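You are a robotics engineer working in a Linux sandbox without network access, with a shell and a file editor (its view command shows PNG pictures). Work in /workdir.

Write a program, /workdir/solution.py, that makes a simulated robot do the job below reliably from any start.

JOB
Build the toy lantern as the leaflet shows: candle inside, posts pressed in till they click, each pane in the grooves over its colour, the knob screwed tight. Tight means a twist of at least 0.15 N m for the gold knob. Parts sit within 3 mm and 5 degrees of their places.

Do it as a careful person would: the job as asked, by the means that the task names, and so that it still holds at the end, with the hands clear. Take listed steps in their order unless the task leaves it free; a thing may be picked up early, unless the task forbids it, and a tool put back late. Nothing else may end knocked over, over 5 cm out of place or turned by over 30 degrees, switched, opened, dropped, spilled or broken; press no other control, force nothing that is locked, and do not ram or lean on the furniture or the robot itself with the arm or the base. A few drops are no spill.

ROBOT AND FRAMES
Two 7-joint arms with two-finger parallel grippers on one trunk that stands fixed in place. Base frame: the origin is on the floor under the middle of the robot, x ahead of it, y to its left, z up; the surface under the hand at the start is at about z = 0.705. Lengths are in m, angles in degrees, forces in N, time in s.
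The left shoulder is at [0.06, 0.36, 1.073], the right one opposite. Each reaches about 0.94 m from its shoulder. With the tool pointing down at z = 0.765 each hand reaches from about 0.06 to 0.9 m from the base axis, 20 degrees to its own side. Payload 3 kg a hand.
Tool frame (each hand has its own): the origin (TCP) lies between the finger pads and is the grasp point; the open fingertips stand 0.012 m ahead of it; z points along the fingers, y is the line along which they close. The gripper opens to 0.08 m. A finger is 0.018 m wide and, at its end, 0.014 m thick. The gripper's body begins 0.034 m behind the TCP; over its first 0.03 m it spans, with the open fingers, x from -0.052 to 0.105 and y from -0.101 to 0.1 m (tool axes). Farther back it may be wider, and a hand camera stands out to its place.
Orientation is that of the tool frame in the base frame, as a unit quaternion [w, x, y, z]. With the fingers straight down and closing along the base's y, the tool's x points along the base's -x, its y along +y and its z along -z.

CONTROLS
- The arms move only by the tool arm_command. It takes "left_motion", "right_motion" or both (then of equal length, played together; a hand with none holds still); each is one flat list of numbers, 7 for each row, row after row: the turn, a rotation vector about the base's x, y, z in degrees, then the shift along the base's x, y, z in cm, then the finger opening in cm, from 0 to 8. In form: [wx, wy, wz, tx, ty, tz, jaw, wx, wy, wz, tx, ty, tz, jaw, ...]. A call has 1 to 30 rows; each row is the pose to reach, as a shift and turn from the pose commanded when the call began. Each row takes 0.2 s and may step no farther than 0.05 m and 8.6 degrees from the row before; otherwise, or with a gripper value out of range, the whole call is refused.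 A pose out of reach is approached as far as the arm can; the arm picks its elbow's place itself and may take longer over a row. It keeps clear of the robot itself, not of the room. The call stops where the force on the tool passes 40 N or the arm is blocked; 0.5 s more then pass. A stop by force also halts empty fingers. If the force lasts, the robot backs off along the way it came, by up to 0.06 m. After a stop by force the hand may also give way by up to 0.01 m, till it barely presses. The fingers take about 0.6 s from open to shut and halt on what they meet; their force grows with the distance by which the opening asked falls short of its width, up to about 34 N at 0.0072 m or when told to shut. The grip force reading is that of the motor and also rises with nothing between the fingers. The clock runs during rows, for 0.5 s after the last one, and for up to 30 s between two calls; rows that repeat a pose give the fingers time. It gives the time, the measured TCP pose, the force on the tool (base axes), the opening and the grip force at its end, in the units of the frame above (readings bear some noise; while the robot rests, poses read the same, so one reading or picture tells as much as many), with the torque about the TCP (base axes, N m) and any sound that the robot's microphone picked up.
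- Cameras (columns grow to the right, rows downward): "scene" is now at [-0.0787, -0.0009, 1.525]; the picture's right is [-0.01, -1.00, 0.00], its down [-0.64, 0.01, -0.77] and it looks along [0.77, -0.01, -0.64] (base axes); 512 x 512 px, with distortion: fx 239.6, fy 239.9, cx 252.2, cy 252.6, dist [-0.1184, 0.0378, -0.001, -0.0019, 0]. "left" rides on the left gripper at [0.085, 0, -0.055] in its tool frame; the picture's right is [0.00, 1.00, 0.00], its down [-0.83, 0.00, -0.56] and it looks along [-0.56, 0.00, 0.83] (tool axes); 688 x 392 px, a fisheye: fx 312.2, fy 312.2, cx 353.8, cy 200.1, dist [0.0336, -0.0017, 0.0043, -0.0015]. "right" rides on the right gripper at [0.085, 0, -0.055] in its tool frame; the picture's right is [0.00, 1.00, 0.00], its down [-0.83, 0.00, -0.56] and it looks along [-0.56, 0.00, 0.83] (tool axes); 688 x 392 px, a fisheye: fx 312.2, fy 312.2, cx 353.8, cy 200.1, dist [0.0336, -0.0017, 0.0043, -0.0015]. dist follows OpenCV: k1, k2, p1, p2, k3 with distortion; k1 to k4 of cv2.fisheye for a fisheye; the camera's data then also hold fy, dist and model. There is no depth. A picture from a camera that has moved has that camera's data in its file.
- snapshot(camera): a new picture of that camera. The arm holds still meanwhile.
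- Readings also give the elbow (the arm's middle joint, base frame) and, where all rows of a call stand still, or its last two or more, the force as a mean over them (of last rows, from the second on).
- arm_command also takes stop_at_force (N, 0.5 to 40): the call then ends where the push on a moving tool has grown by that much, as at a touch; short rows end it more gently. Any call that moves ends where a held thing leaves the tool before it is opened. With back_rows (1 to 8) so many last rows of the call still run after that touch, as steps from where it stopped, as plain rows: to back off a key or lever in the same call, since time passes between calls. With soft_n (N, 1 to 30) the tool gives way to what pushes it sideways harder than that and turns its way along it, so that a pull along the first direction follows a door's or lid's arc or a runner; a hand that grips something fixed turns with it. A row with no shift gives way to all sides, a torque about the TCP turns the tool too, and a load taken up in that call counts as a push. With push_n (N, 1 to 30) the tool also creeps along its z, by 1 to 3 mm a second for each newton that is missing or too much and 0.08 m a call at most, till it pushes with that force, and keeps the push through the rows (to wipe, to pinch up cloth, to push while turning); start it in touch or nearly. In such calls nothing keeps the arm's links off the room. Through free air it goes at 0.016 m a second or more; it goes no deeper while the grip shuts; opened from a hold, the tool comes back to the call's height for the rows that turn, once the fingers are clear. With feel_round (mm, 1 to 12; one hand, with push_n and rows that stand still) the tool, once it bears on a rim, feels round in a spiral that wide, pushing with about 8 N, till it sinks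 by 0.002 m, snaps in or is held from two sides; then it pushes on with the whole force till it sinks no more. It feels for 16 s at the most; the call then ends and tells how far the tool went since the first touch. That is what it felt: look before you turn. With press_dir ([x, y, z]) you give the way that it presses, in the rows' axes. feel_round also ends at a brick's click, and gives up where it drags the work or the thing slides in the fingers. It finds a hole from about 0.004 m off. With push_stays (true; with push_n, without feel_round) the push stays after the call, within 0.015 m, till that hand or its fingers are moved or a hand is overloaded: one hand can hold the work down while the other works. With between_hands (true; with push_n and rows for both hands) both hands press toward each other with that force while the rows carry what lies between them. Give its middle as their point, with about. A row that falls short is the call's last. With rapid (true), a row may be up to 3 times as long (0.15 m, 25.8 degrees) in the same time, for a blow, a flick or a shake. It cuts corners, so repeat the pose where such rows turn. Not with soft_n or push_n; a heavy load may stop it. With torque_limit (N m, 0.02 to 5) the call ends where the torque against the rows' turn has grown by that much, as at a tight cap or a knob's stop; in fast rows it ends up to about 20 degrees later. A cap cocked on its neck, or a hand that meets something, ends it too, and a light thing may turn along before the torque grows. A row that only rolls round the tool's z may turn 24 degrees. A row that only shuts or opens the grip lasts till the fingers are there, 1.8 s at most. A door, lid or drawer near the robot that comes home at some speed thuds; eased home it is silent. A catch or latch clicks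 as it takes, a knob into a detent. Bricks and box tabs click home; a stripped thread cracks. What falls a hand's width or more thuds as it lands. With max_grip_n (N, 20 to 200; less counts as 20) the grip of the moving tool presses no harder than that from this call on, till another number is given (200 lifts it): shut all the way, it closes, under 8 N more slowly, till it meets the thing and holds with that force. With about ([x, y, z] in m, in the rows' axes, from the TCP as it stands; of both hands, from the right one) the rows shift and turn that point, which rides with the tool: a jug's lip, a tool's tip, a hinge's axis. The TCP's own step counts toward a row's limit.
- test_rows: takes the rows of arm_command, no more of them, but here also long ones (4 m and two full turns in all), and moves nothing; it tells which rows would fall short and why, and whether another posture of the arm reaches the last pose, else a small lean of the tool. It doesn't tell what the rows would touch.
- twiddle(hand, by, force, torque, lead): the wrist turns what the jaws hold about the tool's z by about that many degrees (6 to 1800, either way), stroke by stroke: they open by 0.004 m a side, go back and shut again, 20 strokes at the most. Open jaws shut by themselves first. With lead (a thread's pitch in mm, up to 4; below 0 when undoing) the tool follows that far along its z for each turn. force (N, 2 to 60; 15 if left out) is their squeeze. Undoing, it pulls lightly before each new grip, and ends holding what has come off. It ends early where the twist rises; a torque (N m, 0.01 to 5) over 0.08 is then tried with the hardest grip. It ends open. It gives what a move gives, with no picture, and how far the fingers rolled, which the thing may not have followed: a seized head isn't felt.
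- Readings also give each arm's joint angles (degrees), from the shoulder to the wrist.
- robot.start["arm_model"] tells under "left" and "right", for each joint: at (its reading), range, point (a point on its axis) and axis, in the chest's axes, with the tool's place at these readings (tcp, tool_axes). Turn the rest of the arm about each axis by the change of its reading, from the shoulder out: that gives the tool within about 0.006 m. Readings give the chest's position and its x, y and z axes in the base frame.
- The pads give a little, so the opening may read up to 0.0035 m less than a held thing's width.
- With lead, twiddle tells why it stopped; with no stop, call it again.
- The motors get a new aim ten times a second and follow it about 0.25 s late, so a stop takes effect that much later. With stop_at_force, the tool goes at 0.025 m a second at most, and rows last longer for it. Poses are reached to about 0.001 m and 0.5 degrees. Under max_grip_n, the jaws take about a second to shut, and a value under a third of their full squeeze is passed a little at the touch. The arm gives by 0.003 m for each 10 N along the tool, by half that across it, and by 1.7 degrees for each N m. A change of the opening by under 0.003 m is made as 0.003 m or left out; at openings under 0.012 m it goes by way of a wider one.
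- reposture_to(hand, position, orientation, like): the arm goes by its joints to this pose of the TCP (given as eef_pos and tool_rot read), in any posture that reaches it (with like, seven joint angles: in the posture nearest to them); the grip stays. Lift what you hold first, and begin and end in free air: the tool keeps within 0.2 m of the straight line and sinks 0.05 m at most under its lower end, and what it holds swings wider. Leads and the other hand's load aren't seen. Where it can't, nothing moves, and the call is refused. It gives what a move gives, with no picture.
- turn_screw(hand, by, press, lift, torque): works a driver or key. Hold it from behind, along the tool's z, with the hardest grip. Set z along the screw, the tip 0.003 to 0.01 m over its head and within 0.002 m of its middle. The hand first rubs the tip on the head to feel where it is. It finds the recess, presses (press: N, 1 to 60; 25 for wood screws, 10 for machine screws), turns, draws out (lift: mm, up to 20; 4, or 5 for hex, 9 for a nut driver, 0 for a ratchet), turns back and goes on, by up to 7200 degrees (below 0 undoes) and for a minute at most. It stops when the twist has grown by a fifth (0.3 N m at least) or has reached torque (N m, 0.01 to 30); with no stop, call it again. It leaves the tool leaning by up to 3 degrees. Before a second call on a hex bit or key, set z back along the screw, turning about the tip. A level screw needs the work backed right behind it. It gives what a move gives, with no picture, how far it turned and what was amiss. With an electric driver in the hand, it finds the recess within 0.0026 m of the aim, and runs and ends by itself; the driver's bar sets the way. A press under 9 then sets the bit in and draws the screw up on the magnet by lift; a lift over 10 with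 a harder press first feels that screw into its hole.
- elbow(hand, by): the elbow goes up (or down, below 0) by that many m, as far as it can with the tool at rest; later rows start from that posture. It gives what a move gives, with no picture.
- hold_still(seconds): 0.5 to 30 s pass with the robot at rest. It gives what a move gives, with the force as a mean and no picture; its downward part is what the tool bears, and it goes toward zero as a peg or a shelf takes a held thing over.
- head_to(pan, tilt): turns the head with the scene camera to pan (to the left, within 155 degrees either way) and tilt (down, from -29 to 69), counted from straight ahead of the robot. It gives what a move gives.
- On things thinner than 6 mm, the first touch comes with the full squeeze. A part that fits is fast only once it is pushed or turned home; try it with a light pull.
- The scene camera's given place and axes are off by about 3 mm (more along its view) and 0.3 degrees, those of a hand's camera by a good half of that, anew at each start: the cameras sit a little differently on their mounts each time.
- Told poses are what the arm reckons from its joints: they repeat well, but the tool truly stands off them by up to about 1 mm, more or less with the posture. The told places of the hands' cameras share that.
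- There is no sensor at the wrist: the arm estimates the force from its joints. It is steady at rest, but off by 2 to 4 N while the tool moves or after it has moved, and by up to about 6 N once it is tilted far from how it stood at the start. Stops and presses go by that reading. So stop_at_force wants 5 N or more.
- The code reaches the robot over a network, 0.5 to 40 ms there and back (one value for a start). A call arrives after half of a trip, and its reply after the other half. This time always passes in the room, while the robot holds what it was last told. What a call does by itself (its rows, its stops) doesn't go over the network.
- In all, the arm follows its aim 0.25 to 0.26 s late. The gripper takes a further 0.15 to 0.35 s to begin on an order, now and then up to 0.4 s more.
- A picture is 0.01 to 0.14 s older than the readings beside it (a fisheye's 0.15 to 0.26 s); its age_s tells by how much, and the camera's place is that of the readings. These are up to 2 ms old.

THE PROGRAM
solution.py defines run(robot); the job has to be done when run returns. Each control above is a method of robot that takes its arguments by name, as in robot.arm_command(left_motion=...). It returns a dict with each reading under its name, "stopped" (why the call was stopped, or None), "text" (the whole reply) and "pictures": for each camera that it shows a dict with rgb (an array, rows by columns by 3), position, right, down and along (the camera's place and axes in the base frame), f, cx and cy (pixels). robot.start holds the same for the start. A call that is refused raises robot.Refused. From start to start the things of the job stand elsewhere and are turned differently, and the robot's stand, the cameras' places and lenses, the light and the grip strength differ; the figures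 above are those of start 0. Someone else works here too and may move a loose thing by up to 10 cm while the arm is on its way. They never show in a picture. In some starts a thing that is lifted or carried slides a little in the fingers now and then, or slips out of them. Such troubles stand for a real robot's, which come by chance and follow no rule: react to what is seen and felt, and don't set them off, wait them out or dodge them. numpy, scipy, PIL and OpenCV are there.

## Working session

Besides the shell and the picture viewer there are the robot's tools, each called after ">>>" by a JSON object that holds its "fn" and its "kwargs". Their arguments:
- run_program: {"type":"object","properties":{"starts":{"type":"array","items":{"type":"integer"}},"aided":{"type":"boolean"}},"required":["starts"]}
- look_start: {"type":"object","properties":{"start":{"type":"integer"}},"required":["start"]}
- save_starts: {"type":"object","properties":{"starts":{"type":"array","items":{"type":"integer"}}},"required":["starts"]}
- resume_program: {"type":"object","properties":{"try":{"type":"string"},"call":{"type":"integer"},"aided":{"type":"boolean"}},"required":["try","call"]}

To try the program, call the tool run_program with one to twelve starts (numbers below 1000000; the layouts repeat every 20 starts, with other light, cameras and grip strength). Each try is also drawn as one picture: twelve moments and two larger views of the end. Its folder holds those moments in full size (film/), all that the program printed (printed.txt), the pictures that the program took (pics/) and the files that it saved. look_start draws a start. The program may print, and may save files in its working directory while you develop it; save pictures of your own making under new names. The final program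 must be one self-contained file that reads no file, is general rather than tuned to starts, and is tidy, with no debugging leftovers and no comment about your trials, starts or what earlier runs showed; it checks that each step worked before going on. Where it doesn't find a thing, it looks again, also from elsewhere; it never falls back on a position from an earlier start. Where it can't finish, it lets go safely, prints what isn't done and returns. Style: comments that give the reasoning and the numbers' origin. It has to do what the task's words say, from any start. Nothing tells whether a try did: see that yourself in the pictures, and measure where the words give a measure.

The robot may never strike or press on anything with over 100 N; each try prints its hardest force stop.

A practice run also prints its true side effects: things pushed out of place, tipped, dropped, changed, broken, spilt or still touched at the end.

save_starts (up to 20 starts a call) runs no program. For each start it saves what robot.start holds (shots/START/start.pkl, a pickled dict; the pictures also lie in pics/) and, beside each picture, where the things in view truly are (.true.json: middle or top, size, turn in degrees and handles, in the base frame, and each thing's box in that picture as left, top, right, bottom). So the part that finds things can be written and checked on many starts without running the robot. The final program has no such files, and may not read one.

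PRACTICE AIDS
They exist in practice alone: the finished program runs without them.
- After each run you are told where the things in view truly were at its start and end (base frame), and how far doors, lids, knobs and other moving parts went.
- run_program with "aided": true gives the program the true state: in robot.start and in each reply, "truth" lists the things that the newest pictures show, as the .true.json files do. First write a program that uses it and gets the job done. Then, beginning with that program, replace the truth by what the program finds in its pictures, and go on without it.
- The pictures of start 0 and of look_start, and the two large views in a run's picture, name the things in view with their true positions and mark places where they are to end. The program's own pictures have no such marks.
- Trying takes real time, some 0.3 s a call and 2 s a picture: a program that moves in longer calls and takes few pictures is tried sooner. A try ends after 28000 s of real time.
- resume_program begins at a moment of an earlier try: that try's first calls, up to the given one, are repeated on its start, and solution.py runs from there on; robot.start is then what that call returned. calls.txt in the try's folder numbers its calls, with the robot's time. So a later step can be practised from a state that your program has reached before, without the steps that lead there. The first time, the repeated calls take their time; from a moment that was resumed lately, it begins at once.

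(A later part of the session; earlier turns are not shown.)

View /tmp/end.png

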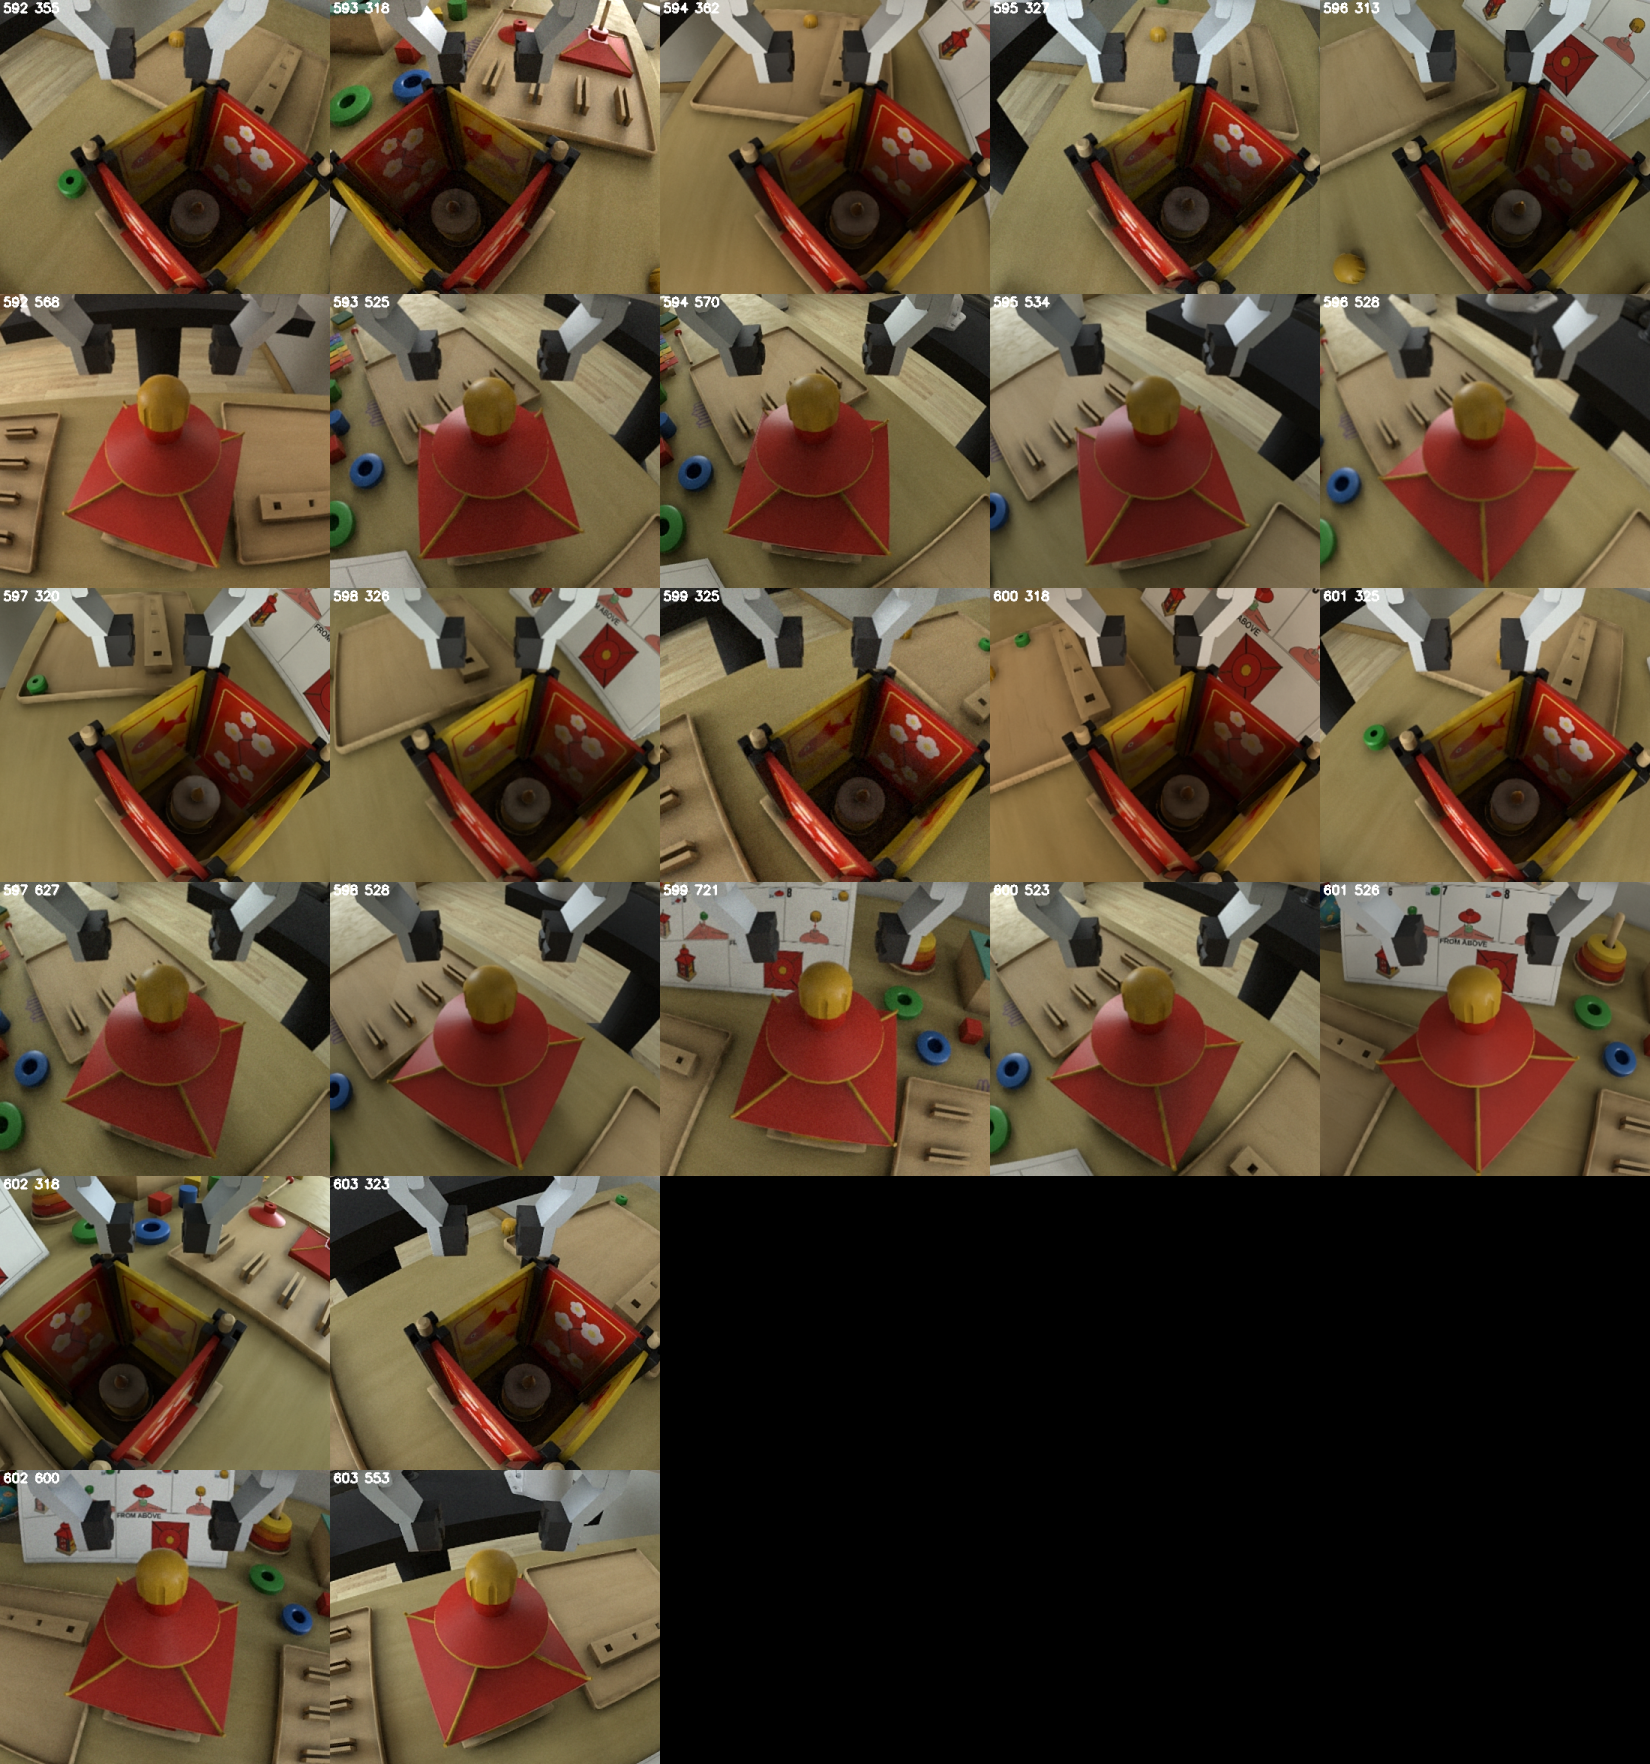

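>>> {"fn": "run_program", "kwargs": {"starts": [604,605,606,607,608,609,610,611,612,613,614,615]}}

```text
start 604: the program ran to its end; ended at 692 s after 479 calls; force stops 0; side effects: none; picture: runs/063_start604/film.png
truly, at the start (base frame, m): lantern base middle [0.661, -0.03, 0.72], turned 102.0 degrees; toy candle middle [0.582, 0.346, 0.734], turned -83.0 degrees; red picture pane middle [0.682, -0.26, 0.759], turned -90.0 degrees; yellow picture pane middle [0.622, -0.26, 0.759], turned -90.0 degrees; yellow picture pane middle [0.502, -0.26, 0.759], turned -90.0 degrees; red picture pane middle [0.562, -0.26, 0.759], turned -90.0 degrees; square lantern roof middle [0.534, -0.402, 0.758], turned -90.0 degrees; green lantern bead middle [0.507, 0.451, 0.713], turned 124.0 degrees; round lantern roof middle [0.676, -0.373, 0.724], turned -42.0 degrees; lantern post middle [0.665, 0.315, 0.774], turned -88.0 degrees; lantern post middle [0.667, 0.255, 0.774], turned -88.0 degrees; lantern post middle [0.669, 0.195, 0.774], turned -88.0 degrees; lantern post middle [0.671, 0.135, 0.774], turned -88.0 degrees; gold knob middle [0.462, 0.0, 0.716], turned 81.0 degrees; tray of lantern panes middle [0.59, -0.34, 0.716], turned -90.0 degrees; tray of lantern posts middle [0.608, 0.223, 0.715], turned -88.0 degrees
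truly, at the end (base frame, m): lantern base middle [0.661, -0.031, 0.72], turned 101.0 degrees; yellow picture pane middle [0.669, -0.072, 0.778], turned -169.0 degrees; red picture pane middle [0.62, -0.039, 0.778], turned -79.0 degrees; square lantern roof middle [0.66, -0.03, 0.878], turned -79.0 degrees; green lantern bead middle [0.66, -0.03, 0.879], turned 120.0 degrees; round lantern roof middle [0.66, -0.03, 0.901], turned -46.0 degrees; lantern post middle [0.612, 0.002, 0.777], turned 11.0 degrees; lantern post middle [0.628, -0.08, 0.777], turned 11.0 degrees; lantern post middle [0.71, -0.064, 0.777], turned 11.0 degrees; gold knob middle [0.66, -0.03, 0.927], turned 131.0 degrees; tray of lantern panes middle [0.591, -0.34, 0.716], turned -90.0 degrees; tray of lantern posts middle [0.608, 0.223, 0.715], turned -88.0 degrees; middle birch drawer middle [0.581, -0.428, 0.591], slid to 0.0 (shut 0.0, open 0.304)
truly, parts that move: top grey drawer slides from 0 (shut) to 296 (open) mm: 0 at the start, 0 to 0 on the way, 0 at the end; left birch drawer slides from 0 (shut) to 304 (open) mm: 0 at the start, 0 to 0 on the way, 0 at the end; middle birch drawer slides from 0 (shut) to 304 (open) mm: 0 at the start, 0 to 0 on the way, 0 at the end
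The lantern is built and its knob is tight.

start 605: the program ran to its end; ended at 676 s after 487 calls; force stops 0; side effects: none; picture: runs/063_start605/film.png
truly, at the start (base frame, m): lantern base middle [0.568, -0.129, 0.72], turned -128.0 degrees; toy candle middle [0.39, 0.248, 0.729], turned -144.0 degrees; red picture pane middle [0.632, -0.31, 0.759], turned -90.0 degrees; yellow picture pane middle [0.572, -0.31, 0.759], turned -90.0 degrees; yellow picture pane middle [0.452, -0.31, 0.759], turned -90.0 degrees; red picture pane middle [0.512, -0.31, 0.759], turned -90.0 degrees; square lantern roof middle [0.484, -0.452, 0.758], turned -90.0 degrees; green lantern bead middle [0.434, -0.062, 0.713], turned 51.0 degrees; round lantern roof middle [0.605, -0.415, 0.724], turned 98.0 degrees; lantern post middle [0.614, 0.261, 0.774], turned -91.0 degrees; lantern post middle [0.613, 0.201, 0.774], turned -91.0 degrees; lantern post middle [0.612, 0.141, 0.774], turned -91.0 degrees; lantern post middle [0.61, 0.081, 0.774], turned -91.0 degrees; gold knob middle [0.386, 0.133, 0.716], turned -147.0 degrees; tray of lantern panes middle [0.54, -0.39, 0.716], turned -90.0 degrees; tray of lantern posts middle [0.552, 0.172, 0.715], turned -91.0 degrees
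truly, at the end (base frame, m): lantern base middle [0.57, -0.127, 0.72], turned -129.0 degrees; red picture pane middle [0.537, -0.1, 0.778], turned -129.0 degrees; yellow picture pane middle [0.544, -0.159, 0.778], turned 141.0 degrees; square lantern roof middle [0.571, -0.127, 0.878], turned -38.0 degrees; round lantern roof middle [0.571, -0.126, 0.901], turned 100.0 degrees; lantern post middle [0.577, -0.186, 0.777], turned -39.0 degrees; lantern post middle [0.564, -0.068, 0.777], turned -39.0 degrees; lantern post middle [0.511, -0.133, 0.777], turned -129.0 degrees; gold knob middle [0.571, -0.127, 0.926], turned -150.0 degrees; tray of lantern panes middle [0.54, -0.39, 0.716], turned -90.0 degrees; tray of lantern posts middle [0.552, 0.172, 0.715], turned -91.0 degrees; blue cylinder block middle [0.758, -0.393, 0.724], turned -73.0 degrees; green hexagon block middle [0.758, -0.499, 0.724], turned -39.0 degrees; yellow triangle block middle [0.785, -0.443, 0.724], turned -56.0 degrees; blue stacking ring middle [0.735, -0.27, 0.714], turned -90.0 degrees; middle birch drawer middle [0.531, -0.478, 0.591], slid to 0.0 (shut 0.0, open 0.304)
truly, parts that move: left birch drawer slides from 0 (shut) to 304 (open) mm: 0 at the start, 0 to 0 on the way, 0 at the end; top grey drawer slides from 0 (shut) to 296 (open) mm: 0 at the start, 0 to 0 on the way, 0 at the end; middle birch drawer slides from 0 (shut) to 304 (open) mm: 0 at the start, 0 to 0 on the way, 0 at the end
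The lantern is built and its knob is tight.

start 606: the program ran to its end; ended at 865 s after 599 calls; force stops 0; side effects: none; picture: runs/063_start606/film.png
truly, at the start (base frame, m): lantern base middle [0.638, 0.016, 0.72], turned 67.0 degrees; toy candle middle [0.482, 0.009, 0.729], turned -101.0 degrees; red picture pane middle [0.682, -0.16, 0.759], turned -90.0 degrees; yellow picture pane middle [0.622, -0.16, 0.759], turned -90.0 degrees; yellow picture pane middle [0.502, -0.16, 0.759], turned -90.0 degrees; red picture pane middle [0.562, -0.16, 0.759], turned -90.0 degrees; square lantern roof middle [0.534, -0.302, 0.758], turned -90.0 degrees; green lantern bead middle [0.475, 0.549, 0.713], turned 64.0 degrees; round lantern roof middle [0.67, -0.295, 0.724], turned -90.0 degrees; lantern post middle [0.657, 0.421, 0.774], turned -92.0 degrees; lantern post middle [0.656, 0.361, 0.774], turned -92.0 degrees; lantern post middle [0.654, 0.301, 0.774], turned -92.0 degrees; lantern post middle [0.652, 0.241, 0.774], turned -92.0 degrees; gold knob middle [0.596, 0.398, 0.721], turned -124.0 degrees; tray of lantern posts middle [0.595, 0.333, 0.715], turned -92.0 degrees; tray of lantern panes middle [0.59, -0.24, 0.716], turned -90.0 degrees
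truly, at the end (base frame, m): lantern base middle [0.646, 0.011, 0.72], turned 63.0 degrees; red picture pane middle [0.609, 0.03, 0.778], turned -117.0 degrees; yellow picture pane middle [0.628, -0.027, 0.778], turned 153.0 degrees; square lantern roof middle [0.646, 0.01, 0.878], turned -27.0 degrees; green lantern bead middle [0.646, 0.009, 0.879], turned 55.0 degrees; round lantern roof middle [0.646, 0.009, 0.901], turned -97.0 degrees; lantern post middle [0.665, -0.046, 0.777], turned -26.0 degrees; lantern post middle [0.628, 0.067, 0.777], turned -27.0 degrees; lantern post middle [0.59, -0.008, 0.777], turned -117.0 degrees; gold knob middle [0.646, 0.01, 0.926], turned -85.0 degrees; tray of lantern posts middle [0.595, 0.333, 0.715], turned -92.0 degrees; tray of lantern panes middle [0.59, -0.24, 0.716], turned -90.0 degrees; glockenspiel mallet middle [0.712, -0.52, 0.713], turned -90.0 degrees
truly, parts that move: left birch drawer slides from 0 (shut) to 304 (open) mm: 0 at the start, 0 to 0 on the way, 0 at the end; top grey drawer slides from 0 (shut) to 296 (open) mm: 0 at the start, 0 to 0 on the way, 0 at the end; middle birch drawer slides from 0 (shut) to 304 (open) mm: 0 at the start, 0 to 0 on the way, 0 at the end
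Looking for the round roof again.
The lantern is built and its knob is tight.

start 607: the program ran to its end; ended at 596 s after 456 calls; force stops 0; side effects: none; picture: runs/063_start607/film.png
truly, at the start (base frame, m): lantern base middle [0.524, -0.076, 0.72], turned -127.0 degrees; toy candle middle [0.438, 0.221, 0.734], turned 108.0 degrees; red picture pane middle [0.582, -0.31, 0.759], turned -90.0 degrees; yellow picture pane middle [0.522, -0.31, 0.759], turned -90.0 degrees; yellow picture pane middle [0.402, -0.31, 0.759], turned -90.0 degrees; red picture pane middle [0.462, -0.31, 0.759], turned -90.0 degrees; square lantern roof middle [0.434, -0.452, 0.758], turned -90.0 degrees; green lantern bead middle [0.389, 0.152, 0.718], turned 95.0 degrees; round lantern roof middle [0.355, -0.2, 0.719], turned -165.0 degrees; lantern post middle [0.555, 0.28, 0.774], turned -90.0 degrees; lantern post middle [0.555, 0.22, 0.774], turned -90.0 degrees; lantern post middle [0.555, 0.16, 0.774], turned -90.0 degrees; lantern post middle [0.555, 0.1, 0.774], turned -90.0 degrees; gold knob middle [0.371, -0.012, 0.716], turned -50.0 degrees; tray of lantern posts middle [0.495, 0.19, 0.715], turned -90.0 degrees; lantern leaflet middle [0.787, 0.079, 0.838], turned -79.0 degrees
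truly, at the end (base frame, m): lantern base middle [0.524, -0.076, 0.72], turned -127.0 degrees; toy candle middle [0.467, 0.264, 0.728], turned 41.0 degrees; red picture pane middle [0.582, -0.31, 0.759], turned -90.0 degrees; yellow picture pane middle [0.522, -0.31, 0.759], turned -90.0 degrees; yellow picture pane middle [0.402, -0.31, 0.759], turned -90.0 degrees; red picture pane middle [0.462, -0.31, 0.759], turned -90.0 degrees; square lantern roof middle [0.434, -0.452, 0.758], turned -90.0 degrees; green lantern bead middle [0.389, 0.152, 0.718], turned 95.0 degrees; round lantern roof middle [0.355, -0.2, 0.719], turned -165.0 degrees; lantern post middle [0.555, 0.28, 0.774], turned -90.0 degrees; lantern post middle [0.555, 0.22, 0.774], turned -90.0 degrees; lantern post middle [0.555, 0.16, 0.774], turned -90.0 degrees; lantern post middle [0.555, 0.1, 0.774], turned -90.0 degrees; gold knob middle [0.371, -0.012, 0.716], turned -50.0 degrees; tray of lantern panes middle [0.49, -0.39, 0.716], turned -90.0 degrees; blue cylinder block middle [0.708, -0.393, 0.724], turned -73.0 degrees
truly, parts that move: shape sorter lid turns from 0 (shut) to 115 (open) degrees: -0 at the start, -0 to -0 on the way, -0 at the end; left birch drawer slides from 0 (shut) to 304 (open) mm: 0 at the start, 0 to 0 on the way, 0 at the end; top grey drawer slides from 0 (shut) to 296 (open) mm: 0 at the start, 0 to 0 on the way, 0 at the end
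The candle slipped out of the fingers.
The candle is not seen in its place: looking for it.
The candle can't be gripped where it is: trying to draw it clear.
The candle can't be gripped where it is: trying to draw it clear.
Looking for the candle again.
The candle is set down again.
The candle is set down again.
The candle is set down again.
The candle is set down again.
The candle is set down again.
The candle is set down again.
The candle is set down again.
The candle is set down again.
Not finished: the candle doesn't stay in the fingers or won't go into its place. Not built in: candle, post, post, post, post, red pane, red pane, yellow pane, yellow pane, square roof, bead, round roof, knob.

start 608: the program ran to its end; ended at 713 s after 496 calls; force stops 0; side effects: none; picture: runs/063_start608/film.png
truly, at the start (base frame, m): lantern base middle [0.603, -0.046, 0.72], turned 29.0 degrees; toy candle middle [0.513, 0.317, 0.734], turned 29.0 degrees; red picture pane middle [0.632, -0.26, 0.759], turned -90.0 degrees; yellow picture pane middle [0.572, -0.26, 0.759], turned -90.0 degrees; yellow picture pane middle [0.452, -0.26, 0.759], turned -90.0 degrees; red picture pane middle [0.512, -0.26, 0.759], turned -90.0 degrees; square lantern roof middle [0.484, -0.402, 0.758], turned -90.0 degrees; green lantern bead middle [0.451, -0.047, 0.713], turned -166.0 degrees; round lantern roof middle [0.62, -0.395, 0.724], turned -90.0 degrees; lantern post middle [0.605, 0.33, 0.774], turned -90.0 degrees; lantern post middle [0.605, 0.27, 0.774], turned -90.0 degrees; lantern post middle [0.605, 0.21, 0.774], turned -90.0 degrees; lantern post middle [0.605, 0.15, 0.774], turned -90.0 degrees; gold knob middle [0.55, 0.42, 0.716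], turned 53.0 degrees; tray of lantern posts middle [0.545, 0.24, 0.715], turned -90.0 degrees; tray of lantern panes middle [0.54, -0.34, 0.716], turned -90.0 degrees
truly, at the end (base frame, m): lantern base middle [0.604, -0.043, 0.72], turned 25.0 degrees; red picture pane middle [0.587, -0.005, 0.778], turned -155.0 degrees; yellow picture pane middle [0.566, -0.061, 0.778], turned 115.0 degrees; red picture pane middle [0.622, -0.081, 0.778], turned -155.0 degrees; square lantern roof middle [0.604, -0.043, 0.878], turned -65.0 degrees; green lantern bead middle [0.603, -0.043, 0.879], turned -171.0 degrees; round lantern roof middle [0.603, -0.043, 0.901], turned -95.0 degrees; lantern post middle [0.584, -0.099, 0.777], turned -65.0 degrees; lantern post middle [0.66, -0.064, 0.777], turned -66.0 degrees; lantern post middle [0.625, 0.013, 0.777], turned -65.0 degrees; lantern post middle [0.548, -0.023, 0.777], turned -155.0 degrees; gold knob middle [0.604, -0.043, 0.926], turned 155.0 degrees; tray of lantern panes middle [0.54, -0.34, 0.716], turned -90.0 degrees; tray of lantern posts middle [0.545, 0.24, 0.715], turned -90.0 degrees; green hexagon block middle [0.758, -0.449, 0.724], turned -39.0 degrees; blue cylinder block middle [0.758, -0.343, 0.724], turned -73.0 degrees
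truly, parts that move: left birch drawer slides from 0 (shut) to 304 (open) mm: 0 at the start, 0 to 0 on the way, 0 at the end; top grey drawer slides from 0 (shut) to 296 (open) mm: 0 at the start, 0 to 0 on the way, 0 at the end; middle birch drawer slides from 0 (shut) to 304 (open) mm: 0 at the start, 0 to 0 on the way, 0 at the end
The lantern is built and its knob is tight.

start 609: the program ran to its end; ended at 882 s after 677 calls; force stops 0; side effects: none; picture: runs/063_start609/film.png
truly, at the start (base frame, m): lantern base middle [0.49, 0.024, 0.72], turned 158.0 degrees; toy candle middle [0.366, 0.077, 0.729], turned -43.0 degrees; red picture pane middle [0.581, -0.201, 0.759], turned -91.0 degrees; yellow picture pane middle [0.521, -0.2, 0.759], turned -91.0 degrees; yellow picture pane middle [0.401, -0.198, 0.759], turned -91.0 degrees; red picture pane middle [0.461, -0.199, 0.759], turned -91.0 degrees; square lantern roof middle [0.432, -0.341, 0.758], turned -91.0 degrees; green lantern bead middle [0.344, 0.188, 0.713], turned -86.0 degrees; round lantern roof middle [0.552, -0.388, 0.724], turned 0.0 degrees; lantern post middle [0.555, 0.38, 0.774], turned -90.0 degrees; lantern post middle [0.555, 0.32, 0.774], turned -90.0 degrees; lantern post middle [0.555, 0.26, 0.774], turned -90.0 degrees; lantern post middle [0.555, 0.2, 0.774], turned -90.0 degrees; gold knob middle [0.4, 0.261, 0.721], turned 132.0 degrees; lantern leaflet middle [0.762, 0.169, 0.838], turned -85.0 degrees; tray of lantern posts middle [0.495, 0.29, 0.715], turned -90.0 degrees
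truly, at the end (base frame, m): lantern base middle [0.493, 0.023, 0.72], turned 154.0 degrees; yellow picture pane middle [0.455, 0.041, 0.778], turned -117.0 degrees; red picture pane middle [0.474, -0.015, 0.778], turned 154.0 degrees; square lantern roof middle [0.492, 0.023, 0.878], turned -26.0 degrees; green lantern bead middle [0.493, 0.023, 0.879], turned -113.0 degrees; round lantern roof middle [0.492, 0.023, 0.901], turned 5.0 degrees; lantern post middle [0.436, 0.003, 0.777], turned -26.0 degrees; lantern post middle [0.512, -0.034, 0.777], turned -27.0 degrees; lantern post middle [0.549, 0.042, 0.777], turned -27.0 degrees; lantern post middle [0.474, 0.079, 0.777], turned -116.0 degrees; gold knob middle [0.492, 0.023, 0.926], turned 172.0 degrees; tray of lantern posts middle [0.495, 0.29, 0.715], turned -90.0 degrees; tray of lantern panes middle [0.488, -0.279, 0.716], turned -91.0 degrees; green hexagon block middle [0.708, -0.399, 0.724], turned -39.0 degrees; glockenspiel mallet middle [0.612, -0.57, 0.713], turned -90.0 degrees; blue cylinder block middle [0.708, -0.293, 0.724], turned -73.0 degrees
truly, parts that move: left birch drawer slides from 0 (shut) to 304 (open) mm: 0 at the start, 0 to 0 on the way, 0 at the end; top grey drawer slides from 0 (shut) to 296 (open) mm: 0 at the start, 0 to 0 on the way, 0 at the end; middle birch drawer slides from 0 (shut) to 304 (open) mm: 0 at the start, 0 to 0 on the way, 0 at the end
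The lantern is built and its knob is tight.

start 610: the program ran to its end; ended at 765 s after 520 calls; force stops 0; side effects: none; picture: runs/063_start610/film.png
truly, at the start (base frame, m): lantern base middle [0.648, 0.028, 0.72], turned -163.0 degrees; toy candle middle [0.526, 0.502, 0.729], turned -174.0 degrees; red picture pane middle [0.682, -0.21, 0.759], turned -90.0 degrees; yellow picture pane middle [0.622, -0.21, 0.759], turned -90.0 degrees; yellow picture pane middle [0.502, -0.21, 0.759], turned -90.0 degrees; red picture pane middle [0.562, -0.21, 0.759], turned -90.0 degrees; square lantern roof middle [0.534, -0.352, 0.758], turned -90.0 degrees; green lantern bead middle [0.591, 0.488, 0.713], turned 19.0 degrees; round lantern roof middle [0.677, -0.337, 0.724], turned -49.0 degrees; lantern post middle [0.646, 0.376, 0.774], turned -88.0 degrees; lantern post middle [0.648, 0.316, 0.774], turned -88.0 degrees; lantern post middle [0.65, 0.256, 0.774], turned -88.0 degrees; lantern post middle [0.652, 0.196, 0.774], turned -88.0 degrees; gold knob middle [0.48, 0.363, 0.721], turned -130.0 degrees; tray of lantern panes middle [0.59, -0.29, 0.716], turned -90.0 degrees; tray of lantern posts middle [0.589, 0.284, 0.715], turned -88.0 degrees
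truly, at the end (base frame, m): lantern base middle [0.649, 0.026, 0.72], turned -161.0 degrees; red picture pane middle [0.663, -0.014, 0.778], turned -161.0 degrees; yellow picture pane middle [0.609, 0.012, 0.778], turned -72.0 degrees; square lantern roof middle [0.649, 0.026, 0.878], turned -70.0 degrees; green lantern bead middle [0.649, 0.026, 0.879], turned 29.0 degrees; round lantern roof middle [0.649, 0.026, 0.901], turned -41.0 degrees; lantern post middle [0.623, -0.027, 0.777], turned 20.0 degrees; lantern post middle [0.702, 0.0, 0.777], turned 19.0 degrees; lantern post middle [0.675, 0.079, 0.777], turned 19.0 degrees; lantern post middle [0.596, 0.052, 0.777], turned -71.0 degrees; gold knob middle [0.649, 0.026, 0.926], turned -108.0 degrees; tray of lantern panes middle [0.591, -0.29, 0.716], turned -90.0 degrees; tray of lantern posts middle [0.589, 0.284, 0.715], turned -88.0 degrees; glockenspiel mallet middle [0.712, -0.57, 0.713], turned -90.0 degrees; middle birch drawer middle [0.581, -0.378, 0.591], slid to 0.0 (shut 0.0, open 0.304)
truly, parts that move: left birch drawer slides from 0 (shut) to 304 (open) mm: 0 at the start, 0 to 0 on the way, 0 at the end; top grey drawer slides from 0 (shut) to 296 (open) mm: 0 at the start, 0 to 0 on the way, 0 at the end; middle birch drawer slides from 0 (shut) to 304 (open) mm: 0 at the start, 0 to 0 on the way, 0 at the end
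The round roof slipped out of the fingers.
The round roof is not seen in its place: looking for it.
The lantern is built and its knob is tight.

start 611: the program ran to its end; ended at 809 s after 574 calls; force stops 0; side effects: none; picture: runs/063_start611/film.png
truly, at the start (base frame, m): lantern base middle [0.611, -0.083, 0.72], turned -41.0 degrees; toy candle middle [0.464, -0.131, 0.729], turned -28.0 degrees; red picture pane middle [0.632, -0.31, 0.759], turned -90.0 degrees; yellow picture pane middle [0.572, -0.31, 0.759], turned -90.0 degrees; yellow picture pane middle [0.452, -0.31, 0.759], turned -90.0 degrees; red picture pane middle [0.512, -0.31, 0.759], turned -90.0 degrees; square lantern roof middle [0.484, -0.452, 0.758], turned -90.0 degrees; green lantern bead middle [0.551, 0.299, 0.718], turned 146.0 degrees; round lantern roof middle [0.62, -0.445, 0.724], turned -90.0 degrees; lantern post middle [0.605, 0.28, 0.774], turned -90.0 degrees; lantern post middle [0.605, 0.22, 0.774], turned -90.0 degrees; lantern post middle [0.605, 0.16, 0.774], turned -90.0 degrees; lantern post middle [0.605, 0.1, 0.774], turned -90.0 degrees; gold knob middle [0.381, 0.264, 0.716], turned -23.0 degrees; tray of lantern posts middle [0.545, 0.19, 0.715], turned -90.0 degrees; tray of lantern panes middle [0.54, -0.39, 0.716], turned -90.0 degrees
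truly, at the end (base frame, m): lantern base middle [0.612, -0.084, 0.72], turned -42.0 degrees; yellow picture pane middle [0.581, -0.057, 0.778], turned -132.0 degrees; red picture pane middle [0.584, -0.116, 0.778], turned 138.0 degrees; square lantern roof middle [0.612, -0.083, 0.878], turned -42.0 degrees; round lantern roof middle [0.612, -0.083, 0.901], turned -88.0 degrees; lantern post middle [0.552, -0.087, 0.777], turned -42.0 degrees; lantern post middle [0.615, -0.144, 0.777], turned -42.0 degrees; lantern post middle [0.609, -0.025, 0.777], turned -132.0 degrees; gold knob middle [0.612, -0.083, 0.926], turned 1.0 degrees; tray of lantern panes middle [0.54, -0.39, 0.716], turned -90.0 degrees; tray of lantern posts middle [0.545, 0.19, 0.715], turned -90.0 degrees; blue cylinder block middle [0.758, -0.393, 0.724], turned -73.0 degrees; green hexagon block middle [0.758, -0.499, 0.724], turned -39.0 degrees; yellow triangle block middle [0.785, -0.443, 0.724], turned -56.0 degrees; blue stacking ring middle [0.735, -0.27, 0.714], turned -90.0 degrees; middle birch drawer middle [0.531, -0.478, 0.591], slid to 0.0 (shut 0.0, open 0.304)
truly, parts that move: left birch drawer slides from 0 (shut) to 304 (open) mm: 0 at the start, 0 to 0 on the way, 0 at the end; top grey drawer slides from 0 (shut) to 296 (open) mm: 0 at the start, 0 to 0 on the way, 0 at the end; middle birch drawer slides from 0 (shut) to 304 (open) mm: 0 at the start, 0 to 0 on the way, 0 at the end
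The lantern is built and its knob is tight.

start 612: the program ran to its end; ended at 697 s after 482 calls; force stops 0; side effects: none; picture: runs/063_start612/film.png
truly, at the start (base frame, m): lantern base middle [0.688, -0.02, 0.72], turned 163.0 degrees; toy candle middle [0.622, 0.165, 0.734], turned 21.0 degrees; red picture pane middle [0.732, -0.26, 0.759], turned -90.0 degrees; yellow picture pane middle [0.672, -0.26, 0.759], turned -90.0 degrees; yellow picture pane middle [0.552, -0.26, 0.759], turned -90.0 degrees; red picture pane middle [0.612, -0.26, 0.759], turned -90.0 degrees; square lantern roof middle [0.584, -0.402, 0.758], turned -90.0 degrees; green lantern bead middle [0.567, -0.049, 0.713], turned -143.0 degrees; round lantern roof middle [0.715, -0.406, 0.724], turned -153.0 degrees; lantern post middle [0.709, 0.319, 0.774], turned -94.0 degrees; lantern post middle [0.704, 0.259, 0.774], turned -94.0 degrees; lantern post middle [0.7, 0.2, 0.774], turned -94.0 degrees; lantern post middle [0.695, 0.14, 0.774], turned -94.0 degrees; gold knob middle [0.529, 0.231, 0.721], turned -100.0 degrees; tray of lantern panes middle [0.64, -0.34, 0.716], turned -90.0 degrees; tray of lantern posts middle [0.642, 0.234, 0.715], turned -94.0 degrees
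truly, at the end (base frame, m): lantern base middle [0.69, -0.021, 0.72], turned 165.0 degrees; yellow picture pane middle [0.65, -0.009, 0.778], turned -106.0 degrees; red picture pane middle [0.68, -0.061, 0.778], turned 165.0 degrees; square lantern roof middle [0.69, -0.02, 0.878], turned -105.0 degrees; green lantern bead middle [0.69, -0.02, 0.879], turned -119.0 degrees; round lantern roof middle [0.69, -0.02, 0.901], turned -154.0 degrees; lantern post middle [0.639, -0.05, 0.777], turned -15.0 degrees; lantern post middle [0.72, -0.072, 0.777], turned -15.0 degrees; lantern post middle [0.661, 0.031, 0.777], turned -105.0 degrees; gold knob middle [0.69, -0.02, 0.926], turned -65.0 degrees; tray of lantern panes middle [0.64, -0.34, 0.716], turned -90.0 degrees; tray of lantern posts middle [0.642, 0.234, 0.715], turned -94.0 degrees
truly, parts that move: left birch drawer slides from 0 (shut) to 304 (open) mm: 0 at the start, 0 to 0 on the way, 0 at the end; middle birch drawer slides from 0 (shut) to 304 (open) mm: 0 at the start, 0 to 0 on the way, 0 at the end; top grey drawer slides from 0 (shut) to 296 (open) mm: 0 at the start, 0 to 0 on the way, 0 at the end
The lantern is built and its knob is tight.

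start 613: the program ran to its end; ended at 687 s after 482 calls; force stops 0; side effects: none; picture: runs/063_start613/film.png
truly, at the start (base frame, m): lantern base middle [0.706, -0.01, 0.72], turned 65.0 degrees; toy candle middle [0.474, 0.184, 0.729], turned -95.0 degrees; red picture pane middle [0.732, -0.21, 0.759], turned -90.0 degrees; yellow picture pane middle [0.672, -0.21, 0.759], turned -90.0 degrees; yellow picture pane middle [0.552, -0.21, 0.759], turned -90.0 degrees; red picture pane middle [0.612, -0.21, 0.759], turned -90.0 degrees; square lantern roof middle [0.584, -0.352, 0.758], turned -90.0 degrees; green lantern bead middle [0.638, 0.219, 0.718], turned -48.0 degrees; round lantern roof middle [0.72, -0.345, 0.724], turned -90.0 degrees; lantern post middle [0.705, 0.38, 0.774], turned -90.0 degrees; lantern post middle [0.705, 0.32, 0.774], turned -90.0 degrees; lantern post middle [0.705, 0.26, 0.774], turned -90.0 degrees; lantern post middle [0.705, 0.2, 0.774], turned -90.0 degrees; gold knob middle [0.502, 0.004, 0.716], turned 107.0 degrees; tray of lantern posts middle [0.645, 0.29, 0.715], turned -90.0 degrees; tray of lantern panes middle [0.64, -0.29, 0.716], turned -90.0 degrees
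truly, at the end (base frame, m): lantern base middle [0.706, -0.009, 0.72], turned 66.0 degrees; yellow picture pane middle [0.689, -0.047, 0.778], turned 156.0 degrees; red picture pane middle [0.668, 0.009, 0.778], turned -114.0 degrees; square lantern roof middle [0.706, -0.008, 0.878], turned -24.0 degrees; green lantern bead middle [0.705, -0.008, 0.879], turned -42.0 degrees; round lantern roof middle [0.705, -0.008, 0.901], turned -83.0 degrees; lantern post middle [0.727, -0.064, 0.777], turned -24.0 degrees; lantern post middle [0.685, 0.047, 0.777], turned -24.0 degrees; lantern post middle [0.651, -0.03, 0.777], turned -114.0 degrees; gold knob middle [0.706, -0.008, 0.926], turned 162.0 degrees; tray of lantern panes middle [0.64, -0.29, 0.716], turned -90.0 degrees; tray of lantern posts middle [0.645, 0.29, 0.715], turned -90.0 degrees
truly, parts that move: left birch drawer slides from 0 (shut) to 304 (open) mm: 0 at the start, 0 to 0 on the way, 0 at the end; top grey drawer slides from 0 (shut) to 296 (open) mm: 0 at the start, 0 to 0 on the way, 0 at the end; middle birch drawer slides from 0 (shut) to 304 (open) mm: 0 at the start, 0 to 0 on the way, 0 at the end
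The lantern is built and its knob is tight.

start 614: the program ran to its end; ended at 716 s after 493 calls; force stops 0; side effects: none; picture: runs/063_start614/film.png
truly, at the start (base frame, m): lantern base middle [0.619, -0.115, 0.72], turned 138.0 degrees; toy candle middle [0.476, -0.083, 0.729], turned 37.0 degrees; red picture pane middle [0.632, -0.31, 0.759], turned -90.0 degrees; yellow picture pane middle [0.572, -0.31, 0.759], turned -90.0 degrees; yellow picture pane middle [0.452, -0.31, 0.759], turned -90.0 degrees; red picture pane middle [0.512, -0.31, 0.759], turned -90.0 degrees; square lantern roof middle [0.484, -0.452, 0.758], turned -90.0 degrees; green lantern bead middle [0.433, 0.206, 0.718], turned 100.0 degrees; round lantern roof middle [0.62, -0.445, 0.724], turned -90.0 degrees; lantern post middle [0.613, 0.243, 0.774], turned -96.0 degrees; lantern post middle [0.607, 0.183, 0.774], turned -96.0 degrees; lantern post middle [0.601, 0.124, 0.774], turned -96.0 degrees; lantern post middle [0.594, 0.064, 0.774], turned -96.0 degrees; gold knob middle [0.539, 0.254, 0.721], turned -40.0 degrees; tray of lantern posts middle [0.544, 0.16, 0.715], turned -96.0 degrees; tray of lantern panes middle [0.54, -0.39, 0.716], turned -90.0 degrees
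truly, at the end (base frame, m): lantern base middle [0.62, -0.114, 0.72], turned 137.0 degrees; yellow picture pane middle [0.589, -0.085, 0.778], turned -132.0 degrees; red picture pane middle [0.592, -0.145, 0.778], turned 138.0 degrees; square lantern roof middle [0.62, -0.113, 0.878], turned -43.0 degrees; round lantern roof middle [0.62, -0.113, 0.901], turned -87.0 degrees; lantern post middle [0.561, -0.116, 0.777], turned -42.0 degrees; lantern post middle [0.618, -0.055, 0.777], turned -133.0 degrees; lantern post middle [0.623, -0.173, 0.777], turned -133.0 degrees; gold knob middle [0.62, -0.113, 0.926], turned 44.0 degrees; tray of lantern panes middle [0.54, -0.39, 0.716], turned -90.0 degrees; tray of lantern posts middle [0.544, 0.16, 0.715], turned -96.0 degrees; blue cylinder block middle [0.758, -0.393, 0.724], turned -73.0 degrees; green hexagon block middle [0.758, -0.499, 0.724], turned -39.0 degrees; yellow triangle block middle [0.785, -0.443, 0.724], turned -56.0 degrees; blue stacking ring middle [0.735, -0.27, 0.714], turned -90.0 degrees; middle birch drawer middle [0.531, -0.478, 0.591], slid to 0.0 (shut 0.0, open 0.304)
truly, parts that move: left birch drawer slides from 0 (shut) to 304 (open) mm: 0 at the start, 0 to 0 on the way, 0 at the end; top grey drawer slides from 0 (shut) to 296 (open) mm: 0 at the start, 0 to 0 on the way, 0 at the end; middle birch drawer slides from 0 (shut) to 304 (open) mm: 0 at the start, 0 to 0 on the way, 0 at the end
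The lantern is built and its knob is tight.

start 615: the program ran to its end; ended at 713 s after 492 calls; force stops 0; side effects: none; picture: runs/063_start615/film.png
truly, at the start (base frame, m): lantern base middle [0.505, -0.109, 0.72], turned -35.0 degrees; toy candle middle [0.349, -0.131, 0.729], turned -10.0 degrees; red picture pane middle [0.582, -0.31, 0.759], turned -90.0 degrees; yellow picture pane middle [0.522, -0.31, 0.759], turned -90.0 degrees; yellow picture pane middle [0.402, -0.31, 0.759], turned -90.0 degrees; red picture pane middle [0.462, -0.31, 0.759], turned -90.0 degrees; square lantern roof middle [0.434, -0.452, 0.758], turned -90.0 degrees; green lantern bead middle [0.373, 0.369, 0.713], turned 128.0 degrees; round lantern roof middle [0.57, -0.445, 0.724], turned -90.0 degrees; lantern post middle [0.542, 0.256, 0.774], turned -86.0 degrees; lantern post middle [0.546, 0.197, 0.774], turned -86.0 degrees; lantern post middle [0.551, 0.137, 0.774], turned -86.0 degrees; lantern post middle [0.555, 0.077, 0.774], turned -86.0 degrees; gold knob middle [0.408, 0.185, 0.721], turned -20.0 degrees; tray of lantern posts middle [0.489, 0.163, 0.715], turned -86.0 degrees; tray of lantern panes middle [0.49, -0.39, 0.716], turned -90.0 degrees
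truly, at the end (base frame, m): lantern base middle [0.505, -0.111, 0.72], turned -29.0 degrees; yellow picture pane middle [0.469, -0.091, 0.778], turned -119.0 degrees; red picture pane middle [0.485, -0.148, 0.778], turned 151.0 degrees; square lantern roof middle [0.505, -0.111, 0.878], turned -29.0 degrees; round lantern roof middle [0.504, -0.111, 0.901], turned -88.0 degrees; lantern post middle [0.448, -0.128, 0.777], turned -29.0 degrees; lantern post middle [0.522, -0.168, 0.777], turned -29.0 degrees; lantern post middle [0.489, -0.054, 0.777], turned -119.0 degrees; gold knob middle [0.505, -0.111, 0.926], turned 34.0 degrees; tray of lantern panes middle [0.491, -0.39, 0.716], turned -90.0 degrees; blue cylinder block middle [0.708, -0.393, 0.724], turned -73.0 degrees; green hexagon block middle [0.708, -0.499, 0.724], turned -39.0 degrees; yellow triangle block middle [0.735, -0.443, 0.724], turned -56.0 degrees; tray of lantern posts middle [0.489, 0.163, 0.715], turned -86.0 degrees; blue stacking ring middle [0.685, -0.27, 0.714], turned -90.0 degrees; red cube block middle [0.73, -0.34, 0.721], turned -90.0 degrees
truly, parts that move: shape sorter lid turns from 0 (shut) to 115 (open) degrees: -0 at the start, -0 to -0 on the way, -0 at the end; left birch drawer slides from 0 (shut) to 304 (open) mm: 0 at the start, 0 to 0 on the way, 0 at the end; top grey drawer slides from 0 (shut) to 296 (open) mm: 0 at the start, 0 to 0 on the way, 0 at the end; middle birch drawer slides from 0 (shut) to 304 (open) mm: 0 at the start, 0 to 0 on the way, 0 at the end
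The lantern is built and its knob is tight.
```

```bash
cd /workdir && cmp solution.py old/solution_062.py && echo same && ls runs | tail -30 && cat dev/endcheck.py
```

```text
same
061_start586
061_start587
061_start588
061_start589
061_start590
061_start591
062_start592
062_start593
062_start594
062_start595
062_start596
062_start597
062_start598
062_start599
062_start600
062_start601
062_start602
062_start603
063_start604
063_start605
063_start606
063_start607
063_start608
063_start609
063_start610
063_start611
063_start612
063_start613
063_start614
063_start615
# usage: endcheck.py prefix out.png -> for each run: last look into the open lantern and last picture
import sys,glob,json,re,numpy as np,cv2
exec(open('/workdir/src/a_geom.py').read())
rows=[]
for run in sorted(glob.glob(f'/workdir/runs/{sys.argv[1]}*')):
    pics=sorted(p for p in glob.glob(run+'/pics/*.json') if 'true' not in p and 'scene' not in p and not p.split('/')[-1].startswith('000'))
    info=[]
    for p in pics:
        d=json.load(open(p)); axes=np.array([d['right'],d['down'],d['along']]).T
        tool=pose(d['position'],Rotation.from_matrix(axes).as_matrix())@inverse(TOLD_MOUNT)
        info.append((p,tool,d))
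    end=info[-1][1][:3,3]
    # pane inspections: upright tool ~42 mm off the middle, at about z .87
    pan=[i for i in info if abs(np.linalg.norm(i[1][:2,3]-end[:2])-0.042)<0.02 and 0.862<i[1][2,3]<0.888 and tilt_of(i[1])>178]
    tiles=[]
    for p,tool,d in (pan[-1],info[-1]):
        im=cv2.imread(p[:-5]+'.png')[::-1,::-1][:,120:560]
        im=np.clip(im*(150/np.percentile(im,90)),0,255).astype(np.uint8).copy()
        cv2.putText(im,run[-3:]+' '+p.split('/')[-1][:3],(4,16),0,.55,(255,255,255),2)
        tiles.append(cv2.resize(im,(330,294),interpolation=cv2.INTER_AREA))
    rows.append(np.vstack(tiles))
while len(rows)%5: rows.append(rows[0]*0)
cv2.imwrite(sys.argv[2],np.vstack([np.hstack(rows[i:i+5]) for i in range(0,len(rows),5)]))
```

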